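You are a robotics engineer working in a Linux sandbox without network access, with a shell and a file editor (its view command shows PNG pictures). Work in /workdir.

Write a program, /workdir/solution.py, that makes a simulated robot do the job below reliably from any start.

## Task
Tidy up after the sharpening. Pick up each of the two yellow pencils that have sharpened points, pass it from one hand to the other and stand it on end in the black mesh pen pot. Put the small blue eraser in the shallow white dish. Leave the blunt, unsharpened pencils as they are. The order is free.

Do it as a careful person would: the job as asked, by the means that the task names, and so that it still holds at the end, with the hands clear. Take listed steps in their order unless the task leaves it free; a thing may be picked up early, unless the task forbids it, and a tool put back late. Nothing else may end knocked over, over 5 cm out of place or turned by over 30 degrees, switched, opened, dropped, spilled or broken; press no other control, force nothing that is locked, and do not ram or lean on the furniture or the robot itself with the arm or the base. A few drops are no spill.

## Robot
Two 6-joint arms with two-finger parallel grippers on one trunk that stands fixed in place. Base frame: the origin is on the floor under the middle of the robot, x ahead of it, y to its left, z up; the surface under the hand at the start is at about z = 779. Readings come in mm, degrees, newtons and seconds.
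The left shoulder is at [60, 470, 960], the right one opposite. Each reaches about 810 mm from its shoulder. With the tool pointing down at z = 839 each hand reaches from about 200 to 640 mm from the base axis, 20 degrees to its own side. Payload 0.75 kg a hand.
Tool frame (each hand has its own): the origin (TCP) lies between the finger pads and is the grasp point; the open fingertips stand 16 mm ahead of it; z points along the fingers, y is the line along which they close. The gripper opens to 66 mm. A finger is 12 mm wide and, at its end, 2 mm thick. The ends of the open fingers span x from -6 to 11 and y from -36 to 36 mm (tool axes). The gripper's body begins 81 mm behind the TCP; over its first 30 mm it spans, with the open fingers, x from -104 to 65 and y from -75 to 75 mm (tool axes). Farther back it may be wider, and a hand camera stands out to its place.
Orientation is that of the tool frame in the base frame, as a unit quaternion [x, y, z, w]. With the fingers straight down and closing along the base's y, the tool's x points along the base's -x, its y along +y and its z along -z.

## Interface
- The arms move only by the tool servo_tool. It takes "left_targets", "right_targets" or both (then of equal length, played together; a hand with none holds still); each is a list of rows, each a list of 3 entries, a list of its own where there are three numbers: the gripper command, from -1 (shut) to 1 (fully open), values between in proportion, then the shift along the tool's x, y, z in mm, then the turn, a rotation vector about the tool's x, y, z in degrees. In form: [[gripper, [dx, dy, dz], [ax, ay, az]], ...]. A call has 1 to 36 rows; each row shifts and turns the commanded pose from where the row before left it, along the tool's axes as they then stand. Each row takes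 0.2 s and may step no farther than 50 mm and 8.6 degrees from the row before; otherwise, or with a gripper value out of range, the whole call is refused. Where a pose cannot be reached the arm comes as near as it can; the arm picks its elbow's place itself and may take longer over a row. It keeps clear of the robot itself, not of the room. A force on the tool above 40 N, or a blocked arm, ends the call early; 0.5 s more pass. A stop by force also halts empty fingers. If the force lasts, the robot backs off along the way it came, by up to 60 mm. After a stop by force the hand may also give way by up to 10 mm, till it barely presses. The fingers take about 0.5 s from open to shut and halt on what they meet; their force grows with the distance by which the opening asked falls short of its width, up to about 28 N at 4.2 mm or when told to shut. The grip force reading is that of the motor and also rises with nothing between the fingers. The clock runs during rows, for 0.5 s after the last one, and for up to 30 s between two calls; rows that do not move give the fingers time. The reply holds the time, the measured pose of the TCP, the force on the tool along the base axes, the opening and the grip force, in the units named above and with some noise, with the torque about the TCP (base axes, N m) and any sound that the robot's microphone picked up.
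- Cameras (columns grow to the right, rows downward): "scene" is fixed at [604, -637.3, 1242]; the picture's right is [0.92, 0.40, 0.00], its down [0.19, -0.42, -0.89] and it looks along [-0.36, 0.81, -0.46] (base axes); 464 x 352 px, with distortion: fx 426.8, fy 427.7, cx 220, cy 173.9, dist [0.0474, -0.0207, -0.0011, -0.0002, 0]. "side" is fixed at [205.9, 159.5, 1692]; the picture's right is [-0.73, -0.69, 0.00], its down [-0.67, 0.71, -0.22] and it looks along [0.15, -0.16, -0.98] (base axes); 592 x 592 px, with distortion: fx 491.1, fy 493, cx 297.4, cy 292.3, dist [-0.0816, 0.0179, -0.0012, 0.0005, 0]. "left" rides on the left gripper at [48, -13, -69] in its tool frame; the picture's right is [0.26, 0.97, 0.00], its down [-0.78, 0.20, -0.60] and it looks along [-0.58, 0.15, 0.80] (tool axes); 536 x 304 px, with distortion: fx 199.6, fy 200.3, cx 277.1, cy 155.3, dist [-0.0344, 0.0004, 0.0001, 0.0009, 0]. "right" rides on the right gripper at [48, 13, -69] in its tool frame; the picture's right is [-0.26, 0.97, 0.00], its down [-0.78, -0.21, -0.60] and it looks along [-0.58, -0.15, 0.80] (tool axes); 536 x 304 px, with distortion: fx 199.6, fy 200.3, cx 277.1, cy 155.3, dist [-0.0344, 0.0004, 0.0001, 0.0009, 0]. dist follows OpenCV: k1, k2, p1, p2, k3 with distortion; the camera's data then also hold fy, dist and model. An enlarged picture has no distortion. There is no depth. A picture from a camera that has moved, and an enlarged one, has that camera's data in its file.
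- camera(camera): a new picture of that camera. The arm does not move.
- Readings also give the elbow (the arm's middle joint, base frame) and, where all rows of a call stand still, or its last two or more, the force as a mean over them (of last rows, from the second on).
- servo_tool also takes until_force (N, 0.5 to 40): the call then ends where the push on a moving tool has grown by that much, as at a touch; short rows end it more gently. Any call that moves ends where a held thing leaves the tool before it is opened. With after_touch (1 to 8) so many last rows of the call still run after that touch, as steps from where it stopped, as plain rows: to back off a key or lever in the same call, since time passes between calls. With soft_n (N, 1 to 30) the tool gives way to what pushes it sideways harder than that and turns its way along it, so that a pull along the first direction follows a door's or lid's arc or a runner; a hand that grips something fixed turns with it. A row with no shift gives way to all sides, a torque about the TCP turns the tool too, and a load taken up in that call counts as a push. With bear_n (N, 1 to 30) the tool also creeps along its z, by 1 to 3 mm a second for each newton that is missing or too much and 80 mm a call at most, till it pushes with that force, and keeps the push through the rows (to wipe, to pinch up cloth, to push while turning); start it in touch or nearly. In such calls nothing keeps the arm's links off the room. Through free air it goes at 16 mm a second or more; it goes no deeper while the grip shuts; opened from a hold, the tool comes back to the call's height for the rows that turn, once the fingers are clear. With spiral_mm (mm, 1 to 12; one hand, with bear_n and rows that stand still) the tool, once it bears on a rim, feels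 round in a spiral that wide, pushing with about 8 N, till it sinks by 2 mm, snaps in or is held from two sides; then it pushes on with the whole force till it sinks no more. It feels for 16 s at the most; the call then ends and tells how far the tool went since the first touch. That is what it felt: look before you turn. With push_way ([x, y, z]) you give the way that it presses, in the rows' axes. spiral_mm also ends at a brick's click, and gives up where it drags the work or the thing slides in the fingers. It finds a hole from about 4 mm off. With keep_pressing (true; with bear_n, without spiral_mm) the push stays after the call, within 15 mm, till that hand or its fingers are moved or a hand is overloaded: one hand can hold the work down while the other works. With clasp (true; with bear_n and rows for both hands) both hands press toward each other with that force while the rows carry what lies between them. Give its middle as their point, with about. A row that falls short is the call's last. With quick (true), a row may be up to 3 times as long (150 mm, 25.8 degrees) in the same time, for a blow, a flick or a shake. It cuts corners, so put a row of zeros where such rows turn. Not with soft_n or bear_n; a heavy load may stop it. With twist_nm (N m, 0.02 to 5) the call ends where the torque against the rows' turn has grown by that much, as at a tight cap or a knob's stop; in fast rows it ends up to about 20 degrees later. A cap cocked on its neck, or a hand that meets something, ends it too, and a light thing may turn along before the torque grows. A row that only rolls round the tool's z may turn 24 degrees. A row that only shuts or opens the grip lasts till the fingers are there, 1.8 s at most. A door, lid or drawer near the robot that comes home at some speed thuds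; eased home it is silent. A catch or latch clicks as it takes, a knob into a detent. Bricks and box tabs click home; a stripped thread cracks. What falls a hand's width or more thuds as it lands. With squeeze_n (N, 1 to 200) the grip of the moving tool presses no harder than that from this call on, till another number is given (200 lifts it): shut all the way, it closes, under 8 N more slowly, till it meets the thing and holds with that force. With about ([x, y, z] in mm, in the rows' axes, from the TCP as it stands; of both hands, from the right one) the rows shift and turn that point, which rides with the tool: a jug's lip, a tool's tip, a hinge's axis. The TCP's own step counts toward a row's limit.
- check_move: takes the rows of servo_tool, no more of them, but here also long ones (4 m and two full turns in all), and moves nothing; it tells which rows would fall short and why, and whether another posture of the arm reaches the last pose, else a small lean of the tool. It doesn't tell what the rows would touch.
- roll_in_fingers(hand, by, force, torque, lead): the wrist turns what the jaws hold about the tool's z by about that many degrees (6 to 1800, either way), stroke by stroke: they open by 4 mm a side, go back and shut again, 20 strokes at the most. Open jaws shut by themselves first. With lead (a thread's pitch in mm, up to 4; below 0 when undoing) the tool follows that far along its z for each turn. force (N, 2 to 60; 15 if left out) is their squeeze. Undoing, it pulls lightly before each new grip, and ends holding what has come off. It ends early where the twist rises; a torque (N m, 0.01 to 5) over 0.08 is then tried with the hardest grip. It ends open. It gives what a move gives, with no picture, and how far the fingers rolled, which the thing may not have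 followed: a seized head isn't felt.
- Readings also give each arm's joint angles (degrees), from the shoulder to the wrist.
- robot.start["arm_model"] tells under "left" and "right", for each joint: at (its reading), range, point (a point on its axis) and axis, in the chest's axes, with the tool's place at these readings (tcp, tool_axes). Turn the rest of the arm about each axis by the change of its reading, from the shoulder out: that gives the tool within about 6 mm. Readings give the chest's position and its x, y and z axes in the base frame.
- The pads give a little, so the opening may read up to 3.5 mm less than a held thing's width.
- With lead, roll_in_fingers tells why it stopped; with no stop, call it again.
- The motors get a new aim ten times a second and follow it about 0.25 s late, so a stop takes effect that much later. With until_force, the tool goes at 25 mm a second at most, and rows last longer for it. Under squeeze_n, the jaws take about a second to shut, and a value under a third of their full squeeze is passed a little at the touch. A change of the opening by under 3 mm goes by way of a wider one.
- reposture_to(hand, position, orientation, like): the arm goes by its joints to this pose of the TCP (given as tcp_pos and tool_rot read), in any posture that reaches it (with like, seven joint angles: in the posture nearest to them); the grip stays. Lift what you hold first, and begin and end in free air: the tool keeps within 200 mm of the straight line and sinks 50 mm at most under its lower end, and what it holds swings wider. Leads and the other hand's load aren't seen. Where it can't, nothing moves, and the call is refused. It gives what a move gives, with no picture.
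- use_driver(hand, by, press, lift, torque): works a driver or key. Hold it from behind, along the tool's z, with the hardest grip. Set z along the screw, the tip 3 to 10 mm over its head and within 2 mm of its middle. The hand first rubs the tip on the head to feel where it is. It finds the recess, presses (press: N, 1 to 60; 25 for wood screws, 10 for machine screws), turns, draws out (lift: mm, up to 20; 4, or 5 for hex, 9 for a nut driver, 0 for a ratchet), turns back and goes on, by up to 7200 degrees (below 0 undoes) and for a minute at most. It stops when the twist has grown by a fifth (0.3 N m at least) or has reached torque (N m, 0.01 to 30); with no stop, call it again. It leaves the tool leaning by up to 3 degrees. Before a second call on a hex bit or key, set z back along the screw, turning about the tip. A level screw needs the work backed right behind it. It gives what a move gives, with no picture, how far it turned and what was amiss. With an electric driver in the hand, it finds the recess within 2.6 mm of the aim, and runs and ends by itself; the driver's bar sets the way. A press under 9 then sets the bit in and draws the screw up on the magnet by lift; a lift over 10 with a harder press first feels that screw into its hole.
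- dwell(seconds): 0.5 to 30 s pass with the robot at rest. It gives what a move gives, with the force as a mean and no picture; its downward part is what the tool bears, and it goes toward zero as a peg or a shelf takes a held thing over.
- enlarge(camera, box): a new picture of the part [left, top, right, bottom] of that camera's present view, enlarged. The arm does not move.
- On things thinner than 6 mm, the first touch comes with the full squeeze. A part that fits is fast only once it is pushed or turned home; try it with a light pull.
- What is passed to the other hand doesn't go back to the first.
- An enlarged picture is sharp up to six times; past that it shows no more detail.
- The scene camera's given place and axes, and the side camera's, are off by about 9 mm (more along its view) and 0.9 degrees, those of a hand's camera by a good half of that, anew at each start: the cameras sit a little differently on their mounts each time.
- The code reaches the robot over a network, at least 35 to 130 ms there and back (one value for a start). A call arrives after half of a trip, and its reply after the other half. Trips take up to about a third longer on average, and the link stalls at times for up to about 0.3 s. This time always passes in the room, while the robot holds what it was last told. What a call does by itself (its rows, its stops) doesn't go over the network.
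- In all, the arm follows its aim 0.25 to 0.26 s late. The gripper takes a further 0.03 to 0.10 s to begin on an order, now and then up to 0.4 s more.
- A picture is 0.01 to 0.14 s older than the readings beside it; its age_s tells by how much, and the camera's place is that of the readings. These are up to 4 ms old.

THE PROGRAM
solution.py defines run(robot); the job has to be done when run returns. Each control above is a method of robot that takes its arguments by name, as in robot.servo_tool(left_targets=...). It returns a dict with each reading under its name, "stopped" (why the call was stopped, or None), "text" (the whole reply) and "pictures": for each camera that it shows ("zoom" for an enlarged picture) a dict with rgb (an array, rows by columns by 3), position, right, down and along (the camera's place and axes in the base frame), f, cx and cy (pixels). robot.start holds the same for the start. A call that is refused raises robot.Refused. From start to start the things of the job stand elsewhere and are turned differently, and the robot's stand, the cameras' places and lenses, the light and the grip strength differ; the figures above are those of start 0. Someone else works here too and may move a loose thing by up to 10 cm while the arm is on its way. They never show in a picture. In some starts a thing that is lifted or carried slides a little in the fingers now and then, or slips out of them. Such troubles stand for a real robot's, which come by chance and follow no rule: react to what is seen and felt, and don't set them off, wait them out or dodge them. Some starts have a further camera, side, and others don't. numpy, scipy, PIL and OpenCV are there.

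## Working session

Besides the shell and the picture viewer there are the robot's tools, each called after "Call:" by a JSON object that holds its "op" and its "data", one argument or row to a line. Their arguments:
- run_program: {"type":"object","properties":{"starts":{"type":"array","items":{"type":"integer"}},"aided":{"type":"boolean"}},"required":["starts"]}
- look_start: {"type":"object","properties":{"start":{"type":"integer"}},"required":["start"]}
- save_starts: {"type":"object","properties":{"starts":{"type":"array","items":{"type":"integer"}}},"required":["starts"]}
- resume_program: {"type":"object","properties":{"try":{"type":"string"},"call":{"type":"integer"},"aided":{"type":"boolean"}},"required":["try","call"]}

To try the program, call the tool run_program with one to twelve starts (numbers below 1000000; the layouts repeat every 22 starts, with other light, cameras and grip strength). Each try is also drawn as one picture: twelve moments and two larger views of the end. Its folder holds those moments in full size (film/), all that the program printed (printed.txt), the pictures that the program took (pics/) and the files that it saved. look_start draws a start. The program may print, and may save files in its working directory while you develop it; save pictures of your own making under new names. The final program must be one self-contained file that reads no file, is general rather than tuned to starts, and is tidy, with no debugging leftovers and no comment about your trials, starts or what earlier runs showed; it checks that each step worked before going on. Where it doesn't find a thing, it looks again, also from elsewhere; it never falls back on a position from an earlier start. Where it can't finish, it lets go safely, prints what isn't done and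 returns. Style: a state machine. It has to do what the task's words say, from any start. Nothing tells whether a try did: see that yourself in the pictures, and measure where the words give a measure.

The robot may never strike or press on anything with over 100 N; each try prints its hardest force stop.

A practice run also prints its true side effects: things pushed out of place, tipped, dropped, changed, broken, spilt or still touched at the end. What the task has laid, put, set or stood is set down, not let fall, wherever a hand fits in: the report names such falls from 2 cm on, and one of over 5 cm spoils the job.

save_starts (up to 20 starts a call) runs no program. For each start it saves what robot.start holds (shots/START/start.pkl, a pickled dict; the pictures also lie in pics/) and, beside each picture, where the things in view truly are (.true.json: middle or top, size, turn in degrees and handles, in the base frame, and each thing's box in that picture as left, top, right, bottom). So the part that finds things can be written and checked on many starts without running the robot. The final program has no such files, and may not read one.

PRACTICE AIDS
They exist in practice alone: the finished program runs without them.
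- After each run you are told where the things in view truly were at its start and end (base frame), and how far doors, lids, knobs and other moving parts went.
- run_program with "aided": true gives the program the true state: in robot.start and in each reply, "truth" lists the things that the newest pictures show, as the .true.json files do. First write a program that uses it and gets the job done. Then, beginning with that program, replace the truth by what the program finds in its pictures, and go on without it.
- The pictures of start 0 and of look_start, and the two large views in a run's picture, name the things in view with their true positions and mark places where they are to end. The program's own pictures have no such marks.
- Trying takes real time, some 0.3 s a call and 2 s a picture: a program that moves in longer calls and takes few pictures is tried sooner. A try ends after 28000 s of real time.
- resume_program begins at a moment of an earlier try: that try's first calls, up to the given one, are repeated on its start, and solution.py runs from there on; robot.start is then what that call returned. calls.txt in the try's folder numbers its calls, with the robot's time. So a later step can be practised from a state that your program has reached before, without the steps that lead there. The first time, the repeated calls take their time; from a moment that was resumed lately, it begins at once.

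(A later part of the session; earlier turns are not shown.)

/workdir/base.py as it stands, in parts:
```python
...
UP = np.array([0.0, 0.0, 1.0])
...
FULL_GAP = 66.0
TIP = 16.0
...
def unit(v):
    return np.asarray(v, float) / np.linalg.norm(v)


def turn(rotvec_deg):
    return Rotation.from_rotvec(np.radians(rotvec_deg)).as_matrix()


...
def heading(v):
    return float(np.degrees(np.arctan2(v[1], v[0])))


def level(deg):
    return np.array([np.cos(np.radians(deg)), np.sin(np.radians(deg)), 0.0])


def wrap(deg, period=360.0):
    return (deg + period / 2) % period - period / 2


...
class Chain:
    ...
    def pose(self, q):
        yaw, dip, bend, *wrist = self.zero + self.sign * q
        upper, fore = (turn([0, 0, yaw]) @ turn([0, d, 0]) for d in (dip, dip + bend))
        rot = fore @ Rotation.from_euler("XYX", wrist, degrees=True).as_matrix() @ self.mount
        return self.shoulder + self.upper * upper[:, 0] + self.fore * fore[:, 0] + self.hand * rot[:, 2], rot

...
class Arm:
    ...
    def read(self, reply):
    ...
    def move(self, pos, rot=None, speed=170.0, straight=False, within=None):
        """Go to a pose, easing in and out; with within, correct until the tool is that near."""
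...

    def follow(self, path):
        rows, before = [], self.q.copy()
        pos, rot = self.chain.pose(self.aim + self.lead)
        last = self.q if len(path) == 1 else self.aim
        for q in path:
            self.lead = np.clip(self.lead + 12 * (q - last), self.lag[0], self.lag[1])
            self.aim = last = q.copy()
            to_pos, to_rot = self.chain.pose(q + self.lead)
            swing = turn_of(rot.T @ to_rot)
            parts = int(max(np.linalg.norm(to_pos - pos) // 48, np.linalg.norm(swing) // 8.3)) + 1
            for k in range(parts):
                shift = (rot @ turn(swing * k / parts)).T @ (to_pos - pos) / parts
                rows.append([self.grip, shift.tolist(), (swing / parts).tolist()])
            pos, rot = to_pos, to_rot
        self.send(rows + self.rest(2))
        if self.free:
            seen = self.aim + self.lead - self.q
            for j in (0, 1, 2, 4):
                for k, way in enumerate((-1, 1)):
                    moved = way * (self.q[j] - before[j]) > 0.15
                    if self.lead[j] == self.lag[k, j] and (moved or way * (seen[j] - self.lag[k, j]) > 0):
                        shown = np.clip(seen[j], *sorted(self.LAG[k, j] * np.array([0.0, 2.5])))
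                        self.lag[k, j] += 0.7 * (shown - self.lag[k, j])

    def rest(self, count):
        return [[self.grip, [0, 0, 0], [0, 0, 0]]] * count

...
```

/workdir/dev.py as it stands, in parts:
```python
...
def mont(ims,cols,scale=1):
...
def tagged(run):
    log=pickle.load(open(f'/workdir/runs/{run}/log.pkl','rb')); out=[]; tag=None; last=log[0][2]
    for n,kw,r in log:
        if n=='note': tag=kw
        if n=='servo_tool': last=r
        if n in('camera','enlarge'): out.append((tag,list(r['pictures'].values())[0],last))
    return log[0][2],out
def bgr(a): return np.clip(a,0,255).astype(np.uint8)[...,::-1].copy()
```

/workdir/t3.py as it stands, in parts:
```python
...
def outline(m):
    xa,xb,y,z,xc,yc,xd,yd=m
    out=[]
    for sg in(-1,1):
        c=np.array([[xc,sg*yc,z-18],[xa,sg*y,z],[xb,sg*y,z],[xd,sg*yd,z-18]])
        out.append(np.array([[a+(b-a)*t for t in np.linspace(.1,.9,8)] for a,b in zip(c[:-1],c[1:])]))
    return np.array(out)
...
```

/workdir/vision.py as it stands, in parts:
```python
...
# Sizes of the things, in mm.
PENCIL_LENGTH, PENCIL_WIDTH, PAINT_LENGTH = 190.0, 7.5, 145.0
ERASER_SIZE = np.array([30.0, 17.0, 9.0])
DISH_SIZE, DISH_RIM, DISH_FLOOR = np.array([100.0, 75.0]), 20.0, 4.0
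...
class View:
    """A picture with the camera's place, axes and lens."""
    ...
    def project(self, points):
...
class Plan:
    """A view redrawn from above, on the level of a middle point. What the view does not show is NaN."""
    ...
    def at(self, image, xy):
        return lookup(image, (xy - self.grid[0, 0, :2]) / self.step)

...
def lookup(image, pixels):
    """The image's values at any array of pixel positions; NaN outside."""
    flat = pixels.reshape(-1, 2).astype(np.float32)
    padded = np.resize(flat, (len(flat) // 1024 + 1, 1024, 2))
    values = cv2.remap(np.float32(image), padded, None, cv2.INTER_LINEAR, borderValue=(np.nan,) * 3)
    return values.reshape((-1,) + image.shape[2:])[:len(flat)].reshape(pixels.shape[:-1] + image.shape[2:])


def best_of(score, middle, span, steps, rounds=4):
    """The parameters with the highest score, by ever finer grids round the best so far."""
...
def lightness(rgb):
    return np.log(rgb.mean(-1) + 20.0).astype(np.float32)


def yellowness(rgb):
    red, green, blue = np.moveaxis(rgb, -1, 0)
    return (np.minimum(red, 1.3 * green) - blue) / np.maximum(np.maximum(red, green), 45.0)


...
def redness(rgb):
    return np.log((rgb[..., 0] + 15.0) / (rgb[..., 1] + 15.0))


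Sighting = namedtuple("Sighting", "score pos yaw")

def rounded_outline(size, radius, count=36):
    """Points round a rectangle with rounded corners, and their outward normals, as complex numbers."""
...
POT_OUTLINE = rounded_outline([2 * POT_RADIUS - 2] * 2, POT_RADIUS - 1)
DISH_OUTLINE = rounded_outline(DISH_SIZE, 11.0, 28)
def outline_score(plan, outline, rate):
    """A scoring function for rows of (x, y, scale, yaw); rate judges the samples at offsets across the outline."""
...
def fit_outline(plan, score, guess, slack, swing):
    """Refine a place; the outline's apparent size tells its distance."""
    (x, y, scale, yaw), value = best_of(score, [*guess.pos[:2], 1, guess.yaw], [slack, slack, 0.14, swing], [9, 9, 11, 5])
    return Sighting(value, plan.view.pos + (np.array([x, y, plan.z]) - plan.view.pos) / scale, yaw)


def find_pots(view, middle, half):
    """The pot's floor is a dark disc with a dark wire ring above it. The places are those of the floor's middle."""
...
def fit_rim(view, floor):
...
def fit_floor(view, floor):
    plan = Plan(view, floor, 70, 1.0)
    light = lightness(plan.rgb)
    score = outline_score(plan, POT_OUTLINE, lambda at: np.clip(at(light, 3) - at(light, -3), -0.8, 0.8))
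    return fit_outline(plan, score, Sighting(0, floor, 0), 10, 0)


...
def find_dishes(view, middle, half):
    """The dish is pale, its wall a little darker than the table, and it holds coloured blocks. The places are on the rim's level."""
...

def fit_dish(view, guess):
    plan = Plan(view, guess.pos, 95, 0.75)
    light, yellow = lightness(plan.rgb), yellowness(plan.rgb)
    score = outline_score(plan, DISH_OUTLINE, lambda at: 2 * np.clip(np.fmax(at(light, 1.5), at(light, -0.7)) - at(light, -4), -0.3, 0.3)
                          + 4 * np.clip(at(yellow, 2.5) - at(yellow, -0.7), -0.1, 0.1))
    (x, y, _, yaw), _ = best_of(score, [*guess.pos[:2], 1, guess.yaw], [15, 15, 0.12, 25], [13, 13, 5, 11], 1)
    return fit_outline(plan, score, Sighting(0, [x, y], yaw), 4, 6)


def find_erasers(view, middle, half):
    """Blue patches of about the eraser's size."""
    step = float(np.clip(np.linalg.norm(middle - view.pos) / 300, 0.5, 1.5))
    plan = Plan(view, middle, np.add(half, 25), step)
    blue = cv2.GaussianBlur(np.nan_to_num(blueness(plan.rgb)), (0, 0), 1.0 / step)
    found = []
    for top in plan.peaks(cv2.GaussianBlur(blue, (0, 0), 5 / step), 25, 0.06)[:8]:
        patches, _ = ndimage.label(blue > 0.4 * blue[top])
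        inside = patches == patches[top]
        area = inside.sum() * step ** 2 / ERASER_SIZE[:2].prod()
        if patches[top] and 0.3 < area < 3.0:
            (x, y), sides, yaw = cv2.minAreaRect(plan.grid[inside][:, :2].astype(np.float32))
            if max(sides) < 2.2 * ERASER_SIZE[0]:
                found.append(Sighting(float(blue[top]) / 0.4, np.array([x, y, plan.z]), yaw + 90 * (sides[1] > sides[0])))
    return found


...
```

View /workdir/v/a.png

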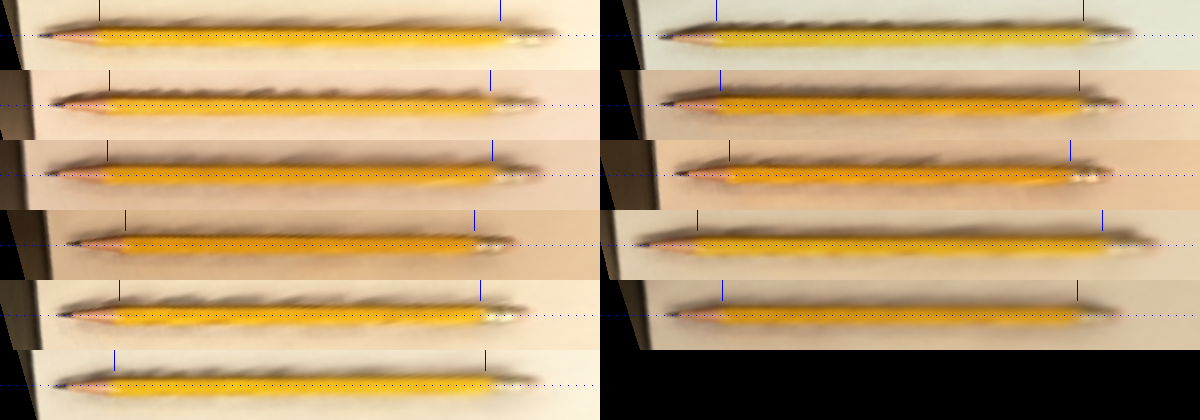

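```bash
cd /workdir && sed -i 's/PAINT_LENGTH = 190.0, 7.5, 145.0/PAINT_LENGTH = 190.0, 7.5, 149.0/' vision.py && cat >> dev.py <<'E'
def draw(im,v,P,col,r=1):
    for p in v.project(np.asarray(P).reshape(-1,3)):
        if np.all(np.abs(p)<3000): cv2.circle(im,tuple(np.round(p).astype(int).tolist()),r,col,-1)
def outl(o,f):
    z=o[0]*np.exp(1j*np.radians(f.yaw)); return f.pos+np.c_[z.real,z.imag,0*z.real]
E
cat > t9.py <<'E'
from dev import *
from vision import *
import sys
np.set_printoptions(precision=0,suppress=True,linewidth=200,sign=' ')
ims=[]
for s in (0,1,2,3,5,6,7,8,9,10,11):
    st,T=tagged(f'006_start{s}'); g=lambda n:[t for t in st['truth'] if t['name']==n and 'centre' in t]
    D=g('eraser dish')[0]; P=g('pen pot')[0]; line=f'{s:2d}'
    for k in(0,1,2):
        v=View(T[k][1]); im=bgr(v.rgb)
        if k<2: F=find_dishes(v,np.r_[D['centre'][:2],780.],(60,60))
        else: F=[f]
        if F:
            f=fit_dish(v,F[0]); draw(im,v,outl(DISH_OUTLINE,f),(255,0,0)); line+=f" | {F[0].score:.2f}/{F[1].score if len(F)>1 else 0:.2f} {f.score:.2f} {f.pos-np.r_[D['centre'][:2],780]} {wrap(f.yaw-D['yaw'],180):.0f}"
        if k!=1: ims.append(im[:170,170:400])
    print(line); line='  '
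    for k in(3,8,9):
        v=View(T[k][1]); im=bgr(v.rgb); F=find_pots(v,np.r_[P['centre'][:2],764.],(70,70))
        if F:
            fl=fit_floor(v,F[0].pos); r=fit_rim(v,fl.pos); draw(im,v,outl(POT_OUTLINE,fl)[::2],(255,0,0),0); draw(im,v,outl(POT_OUTLINE,r)[::2],(0,0,255),0)
            line+=f" | {F[0].score:.2f} fl {fl.score:.2f} {fl.pos-np.r_[P['centre'][:2],764]} rim {r.score:.2f} {r.pos-fl.pos}"
        if k>3: ims.append(cv2.resize(im[35:155,200:340],None,fx=1.42,fy=1.42))
    print(line)
cv2.imwrite('v/a.png',mont(ims,8,0.85))
E
time python t9.py
```

```text
 0 | 0.82/0.00 0.63 [-1.  6. -7.] -2 | 0.97/0.00 0.67 [-1.  5. -5.] -2 | 0.67/0.00 0.61 [ 0.  3. -2.] -2
   | 0.60 fl 0.48 [-7.  4.  8.] rim 0.42 [ 4. -4. 77.] | 0.78 fl 0.75 [-25.  -1.  38.] rim 0.56 [ 12.  11.  69.] | 0.84 fl 0.75 [  3. -25.  23.] rim 0.52 [  0.  23.  66.]
 1 | 0.91/0.00 0.61 [ 6. -7. -9.] 0 | 1.14/0.00 0.84 [ 9. -4. -8.] 1 | 0.84/0.00 0.68 [ 9. -5. -8.] 0
   | 0.77 fl 0.58 [ 4. -7.  8.] rim 0.34 [ 2. -1. 77.] | 0.96 fl 0.75 [-25.  -2.  24.] rim 0.60 [ 22.   9.  64.] | 0.67 fl 0.54 [ 1.  9.  3.] rim 0.58 [-3. -8. 89.]
 2 | 0.88/0.34 0.65 [ 1.  7.  7.] -3 | 1.01/0.00 0.71 [-5. -3.  8.] -3 | 0.71/0.00 0.33 [-1.  8.  0.] 6
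   | 0.62 fl 0.49 [-10.  12.  30.] rim 0.42 [ 4. -6. 69.] | 0.91 fl 0.78 [ -8. -25.  29.] rim 0.45 [ 15.  18.  65.] | 0.96 fl 0.77 [ -0. -40.  -4.] rim 0.47 [  6.  43.  54.]
 3 | 1.03/0.00 0.73 [ 13.  11. -18.] -1 | 1.04/0.00 0.82 [  6.   5. -16.] -2 | 0.82/0.00 0.70 [  6.   2. -18.] 1
   | 0.68 fl 0.52 [ 9.  7. -2.] rim 0.42 [ 1. -4. 79.] | 1.00 fl 0.78 [-23. -24.  13.] rim 0.58 [ 22.  16.  65.] | 0.78 fl 0.74 [-10. -29.  19.] rim 0.56 [  5.  21.  69.]
 5 | 1.36/0.00 0.70 [ 8. -2.  5.] -5 | 1.35/0.00 0.84 [ 4. -0.  3.] -6 | 0.84/0.00 0.56 [ 0. -1.  5.] -7
   | 0.71 fl 0.61 [  5.   5.  21.] rim 0.44 [-6. -4. 78.] | 1.00 fl 0.79 [ -5. -26.  20.] rim 0.56 [ 15.  11.  70.] | 0.86 fl 0.76 [ -7. -31.   4.] rim 0.53 [ 10.  30.  63.]
 6 | 1.15/0.00 0.83 [ -1. -13.   4.] 2 | 1.28/0.00 0.92 [ 0. -8.  3.] 2 | 0.92/0.00 0.56 [-2. -7.  5.] 2
   | 0.66 fl 0.57 [ -1. -11.  20.] rim 0.47 [-5.  4. 84.] | 1.00 fl 0.79 [  4. -24.   3.] rim 0.60 [ 17.  11.  72.] | 0.65 fl 0.75 [-17. -18.   9.] rim 0.58 [  9.  25.  64.]
 7 | 0.80/0.00 0.48 [  3.  -1. -41.] -1 | 0.90/0.00 0.67 [-8. -7. -1.] -2 | 0.67/0.00 0.39 [ -0.   2. -19.] 0
   | 0.61 fl 0.49 [-7. -1. 13.] rim 0.44 [ 2. -1. 76.] | 1.00 fl 0.80 [-15. -22.   7.] rim 0.58 [ 23.  13.  67.] | 0.71 fl 0.75 [-14. -20.  26.] rim 0.56 [  8.  20.  66.]
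 8 | 0.80/0.00 0.54 [-20.  -3.  -4.] 4 | 0.82/0.00 0.58 [-13.   5.  -2.] 3 | 0.58/0.00 0.51 [-5.  4. 10.] 5
   | 0.56 fl 0.39 [-19.   1.  21.] rim 0.40 [ 11.   1.  70.] | 0.78 fl 0.74 [-24.  -9.  34.] rim 0.58 [ 14.   9.  69.] | 0.62 fl 0.70 [ -2. -31.  26.] rim 0.55 [  6.  25.  63.]
 9 | 0.86/0.00 0.76 [ 5. -8. -5.] 2 | 0.91/0.00 0.78 [ 4. -1. -3.] 1 | 0.78/0.00 0.56 [ 3.  0. -2.] 1
   | 0.73 fl 0.59 [ 6. -4. 15.] rim 0.42 [-1.  0. 78.] | 1.00 fl 0.79 [-13. -27.  16.] rim 0.57 [ 18.  15.  68.] | 0.75 fl 0.75 [ -9. -29.  24.] rim 0.54 [  4.  24.  64.]
10 | 0.78/0.00 0.48 [ 10.  44.   4.] -7 | 0.61/0.00 0.52 [17. 31. -1.] -9 | 0.52/0.00 0.45 [ 16.  27.   2.] -7
   | 1.00 fl 0.79 [-19.  -1.  12.] rim 0.58 [ 16.   9.  72.] | 0.64 fl 0.67 [-12. -18.  36.] rim 0.49 [  4.  19.  65.]
11 | 1.14/0.00 0.76 [ -0. -15.  -1.] 4 | 1.21/0.00 0.87 [ -1. -10.  -2.] 4 | 0.87/0.00 0.69 [-1. -9. -1.] 6
   | 0.66 fl 0.56 [ -5. -10.  27.] rim 0.46 [  7.   2.  71.] | 1.00 fl 0.79 [-16. -17.  18.] rim 0.60 [ 15.   9.  70.] | 0.68 fl 0.73 [  2. -31.  19.] rim 0.58 [  5.  21.  67.]
real	0m19.489s
user	0m17.479s
sys	0m0.483s
```

View /workdir/v/a.png

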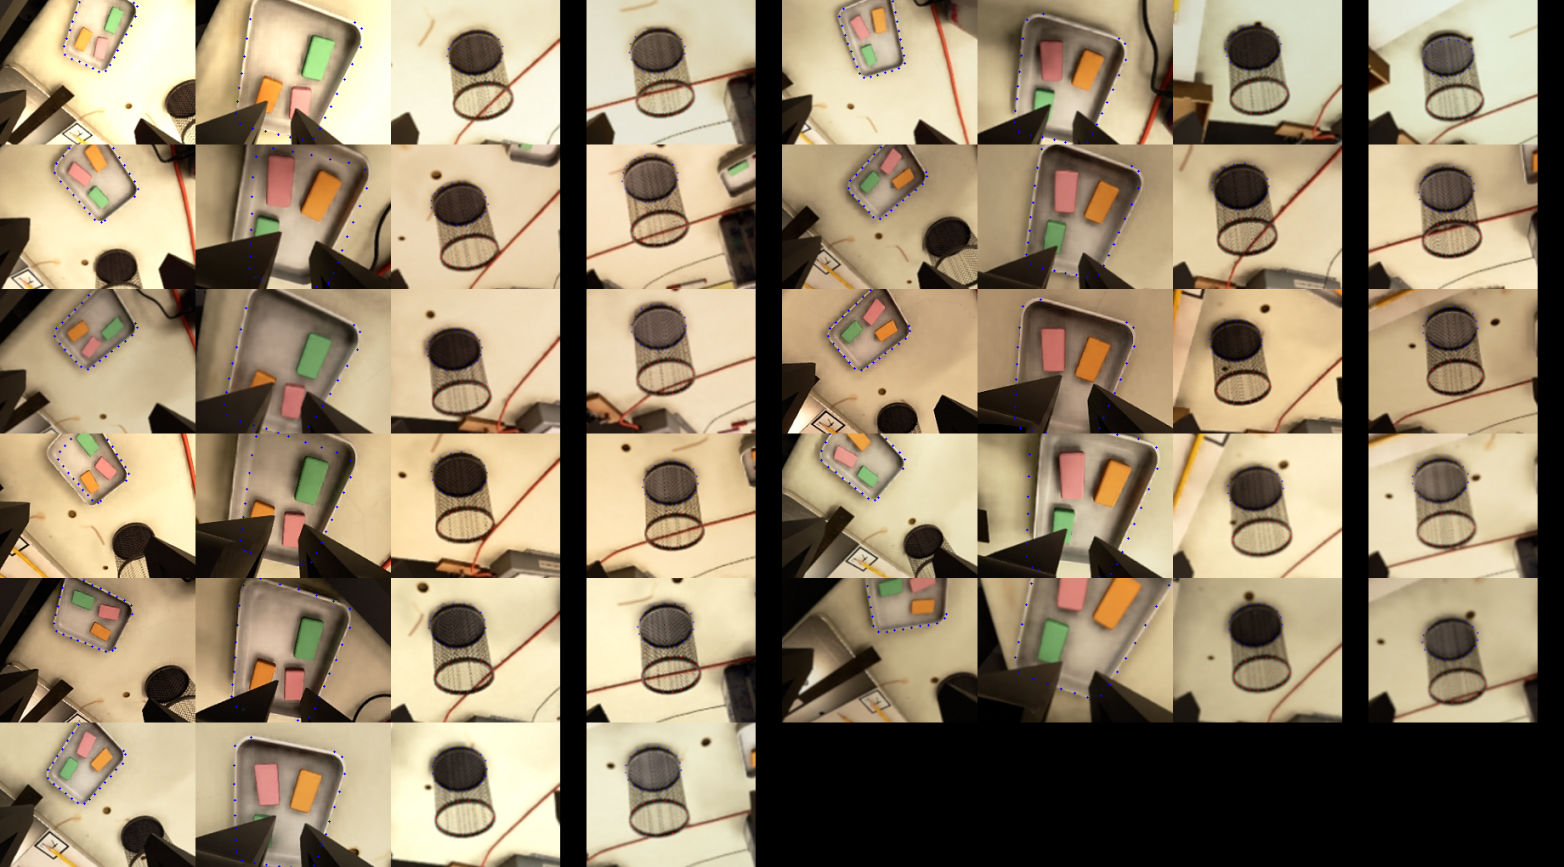

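```bash
cd /workdir && python - <<'E'
s=open('vision.py').read()
a=s.index('def fit_dish('); b=s.index('def find_erasers(')
s=s[:a]+'''def fit_dish(view, guess, slack, swing):
    plan = Plan(view, guess.pos, 95, 0.75)
    light, yellow = lightness(plan.rgb), yellowness(plan.rgb)
    hidden = ndimage.binary_dilation(light < np.nanpercentile(light, 85) - 1.15, iterations=3)
    light[hidden] = yellow[hidden] = np.nan
    score = outline_score(plan, DISH_OUTLINE, lambda at: 2 * np.clip(np.maximum(at(light, 1.5), at(light, -0.7)) - at(light, -4), -0.3, 0.3)
                          + 4 * np.clip(at(yellow, 2.5) - at(yellow, -0.7), -0.1, 0.1))
    (x, y, _, yaw), _ = best_of(score, [*guess.pos[:2], 1, guess.yaw], [slack, slack, 0.1, swing], [15, 15, 7, 9], 1)
    return fit_outline(plan, score, Sighting(0, [x, y], yaw), 4, 5)


def free_places(view, dish):
    """For the eraser along and across the dish: its room, its place in the dish's axes and its turn."""
    plan = Plan(view, dish.pos - (DISH_RIM - DISH_FLOOR - ERASER_SIZE[2] + 2) * UP, 75, 1.0)
    local = (plan.grid - dish.pos) @ turn([0, 0, dish.yaw])
    inside = np.all(np.abs(local[..., :2]) < DISH_SIZE / 2 - 5, -1)
    red = redness(plan.rgb)
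    free = inside & (np.abs(red - np.nanmedian(red[inside])) < 0.17)
    free = ndimage.binary_opening(free, iterations=2)
    room = ndimage.distance_transform_edt(free) - ndimage.distance_transform_edt(~free)
    places = []
    for swing in (0.0, 90.0):
        score = outline_score(plan, rounded_outline(ERASER_SIZE[:2] + [0, 6], 4.0), lambda at: -np.exp(-at(room, 0) / 3) - np.exp(-at(room, -8) / 3))
        (x, y, _, _), value = best_of(score, [*dish.pos[:2], 1, dish.yaw + swing], [36, 36, 0, 0], 25, 2)
        places.append((-3 * np.log(-value), (np.array([x, y, dish.pos[2]]) - dish.pos) @ turn([0, 0, dish.yaw]), swing))
    return places


'''+s[b:]
s+='''

def cross_traces(views, traces):
    """The upper and lower end of the paint, from its traces in two views. Each end is the more cautious of the two."""
    normals = [unit(np.cross(*(trace.ends - view.pos))) for view, trace in zip(views, traces)]
    ends = np.array([[view.pos + (end - view.pos) * ((other.pos - view.pos) @ normal) / ((end - view.pos) @ normal) for end in trace.ends]
                     for view, trace, other, normal in zip(views, traces, views[::-1], normals[::-1])])
    return ends


def anchor(view, floor, rim, place):
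    """Shift and roll a view so that the pot seen in it stands upright, with the middle of its rim at place."""
    normal = unit(np.cross(floor - view.pos, rim - view.pos))
    ahead = level(heading(rim - view.pos))
    roll = turn(ahead * np.degrees(np.arctan(normal[2] / (normal @ np.cross(ahead, UP)))))
    view.pos, view.rot = place + roll @ (view.pos - rim), roll @ view.rot


def fit_fingertips(view, brightest):
    """How far a hand camera sits from its stated place, in its own axes, from the open fingers' outline."""
    corners = np.array([[9.5, 42.5, -2.0], [6.0, 33.0, TIP], [-3.9, 33.0, TIP], [-10.5, 34.8, -2.0]])
    edges = np.array([[np.linspace(a, b, 10)[1:-1] for a, b in zip(side[:-1], side[1:])] for side in (corners * [1, -1, 1], corners)])
    pixels = view.project(edges)
    normals = (pixels[:, :, -1] - pixels[:, :, 0])[..., ::-1] * [1, -1]
    normals *= np.sign(np.sum(normals[:, 1] * (pixels[::-1, 1, 0] - pixels[:, 1, 0]), -1))[:, None, None]
    out = 1.5 * (normals / np.linalg.norm(normals, axis=-1, keepdims=True))[:, :, None]
    grey = cv2.GaussianBlur(np.minimum(brightest, 150), (0, 0), 0.8)

    def contrast(shifts):
        pixels = view.project(edges - (shifts @ view.rot.T)[:, None, None, None])
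        return np.nan_to_num(lookup(grey, pixels + out) - lookup(grey, pixels - out)).mean(-1)
    shift, _ = best_of(lambda shifts: contrast(shifts).mean((1, 2)), [0, 0, 0], [13, 13, 24], [21, 21, 21])
    return shift, contrast(shift[None]).min()
'''
open('vision.py','w').write(s)
s=open('base.py').read()
s=s.replace('''    def rest(self''','''    def touch_down(self, depth, step=3.0):
        """Sink in short steps until the hand stays behind, then take the weight off. Tells whether it touched."""
        pos, rot = self.chain.pose(self.aim)
        behind, self.free = [self.pos[2] - pos[2]], False
        try:
            for sunk in np.arange(step, depth + step, step):
                self.move(pos - sunk * UP, rot)
                behind.append(self.pos[2] - pos[2] + sunk)
                if behind[-1] - min(behind[-4:]) > 3.8:
                    self.lead = self.lead + self.aim - self.q
                    self.aim = self.q.copy()
                    self.follow([self.q], relax=True)
                    return True
            return False
        finally:
            self.free = True

    def rest(self''')
s=s.replace('def follow(self, path):','def follow(self, path, relax=False):')
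s=s.replace('''            self.lead = np.clip(self.lead + 12 * (q - last), self.lag[0], self.lag[1])
''','''            self.lead = self.lag.mean(0) if relax else np.clip(self.lead + 12 * (q - last), self.lag[0], self.lag[1])
''')
s=s.replace('''                    self.lead = self.lead + self.aim - self.q
                    self.aim = self.q.copy()
''','')
open('base.py','w').write(s)
E
cat > t10.py <<'E'
from dev import *
from vision import *
np.set_printoptions(precision=1,suppress=True,linewidth=200,sign=' ')
ims=[]
for s in (0,1,2,3,5,6,7,8,9,10,11):
    st,T=tagged(f'006_start{s}'); g=lambda n:[t for t in st['truth'] if t['name']==n and 'centre' in t]
    D=g('eraser dish')[0]; line=f'{s:2d}'
    for side,idx in (('left',(0,)),('left',(0,1,3)),('right',(4,))):
        m=np.max([T[i][1]['rgb'].mean(-1) for i in idx]+[st['pictures'][side]['rgb'].mean(-1)],0)
        v=View(st['pictures'][side]); R=Rotation.from_quat(st[side+'_tool_rot']).as_matrix()
        v.pos=R.T@(v.pos-st[side+'_tcp_pos']); v.rot=R.T@v.rot
        sh,q=fit_fingertips(v,m); line+=f' {sh} {q:.0f}'
        if side=='left': shift=sh
    for k in(0,1,2):
        v=View(T[k][1]); v.pos+=v.rot@shift; im=bgr(v.rgb)
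        if k==0: f=find_dishes(v,np.r_[D['centre'][:2],780.],(60,60))[0]
        f=fit_dish(v,f,15,20 if k==0 else 8); line+=f" | {f.score:.2f} {np.round(f.pos-np.r_[D['centre'][:2],780])}"
        draw(im,v,outl(DISH_OUTLINE,f),(255,0,0))
        if k==1:
            pl=free_places(v,f); line+=' room '+' '.join(f'{p[0]:.1f}' for p in pl)
            for (r,loc,sw),col in zip(pl,((0,0,255),(0,255,0))): draw(im,v,outl(rounded_outline([30,17],2),Sighting(0,f.pos+turn([0,0,f.yaw])@loc-9*UP,f.yaw+sw)),col,0)
        if k: ims.append(im[:170,170:400])
    print(line)
cv2.imwrite('v/a.png',mont(ims,6,1))
E
time python t10.py
```

```text
 0 [ 4.1  0.2  0.3] 68 [ 4.1  0.2  0.3] 53 [-3.9  4.5  7.2] 93 | 0.44 [ 1. 10. -6.] | 0.50 [ 2.  9. -3.] room 8.2 5.7 | 0.37 [ 3.  7. -2.]
 1 [ 5.  -1.1 -6.3] 90 [ 5.  -1.1 -6.3] 86 [-3.2  5.   0.6] 90 | 0.55 [ 3.  0. -2.] | 0.55 [ 4.  0. -5.] room 8.5 6.3 | 0.45 [ 3.  0. -3.]
 2 [-3.2  1.8 16.5] 93 [-3.2  1.8 16.8] 83 [ 2.6 -1.  -0.6] 89 | 0.59 [10. -2. -4.] | 0.36 [ 14.  -1. -17.] room 7.5 5.1 | 0.26 [ 13.   8. -19.]
 3 [ -0.2   1.3 -12.9] 70 [ -0.2   1.3 -12.6] 79 [-1.3  2.9  5.1] 100 | 0.51 [ 8.  3. -7.] | 0.65 [ 3. 12. -4.] room 8.1 6.1 | 0.51 [ 3. 13. -4.]
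 5 [-1.   0.2 12. ] 78 [-1.  0. 12.] 67 [-0.3 -2.3  2.1] 100 | 0.53 [13. -7. -2.] | 0.65 [ 5. -8. -6.] room 8.0 6.0 | 0.40 [ 2. -2. -3.]
 6 [-3.7  6.   9.6] 82 [-3.7  6.   9.6] 94 [  1.5   2.1 -11.7] 107 | 0.79 [  4. -23.   1.] | 0.80 [ -2. -20.  -1.] room 8.4 6.2 | 0.54 [ -4. -17.   0.]
 7 [  3.1   6.   13.2] 1 [ 0.7  8.1  5.7] 49 [ 0.7 -1.3 -2.4] 105 | 0.48 [ 0. -6. -2.] | 0.44 [ 3. -3. -3.] room 7.6 6.2 | 0.19 [  8. -19.  -9.]
 8 [-4.2  2.4  0. ] 11 [-4.2  2.6  0. ] 75 [-1.9  1.5  9. ] 87 | 0.39 [-21.  -7.  -4.] | 0.42 [ -1.  10. -16.] room 11.4 9.1 | 0.33 [ -7.  11. -13.]
 9 [-1. -1. -3.] 84 [-1. -1. -3.] 76 [-1.1 -0.8  2.1] 89 | 0.44 [ 2. -6. -1.] | 0.38 [  9.  -2. -12.] room 7.8 6.9 | 0.22 [ 13. -10. -16.]
10 [-2.3  5.5 13.5] 5 [-2.4  5.4 13.8] 75 [-0.5  4.7 -2.7] 91 | 0.46 [ 18.  34.   1.] | 0.52 [13. 19. -9.] room 8.2 6.2 | 0.42 [11. 14. -7.]
11 [-0.8  2.6  2.4] 88 [-0.8  2.6  2.4] 84 [ 6.3  3.4  7.5] 79 | 0.59 [  2. -18.  -2.] | 0.66 [  0. -15.  -2.] room 8.2 6.0 | 0.38 [ -0. -14.  -2.]
real	0m16.108s
user	0m15.349s
sys	0m1.640s
```

View /workdir/v/a.png

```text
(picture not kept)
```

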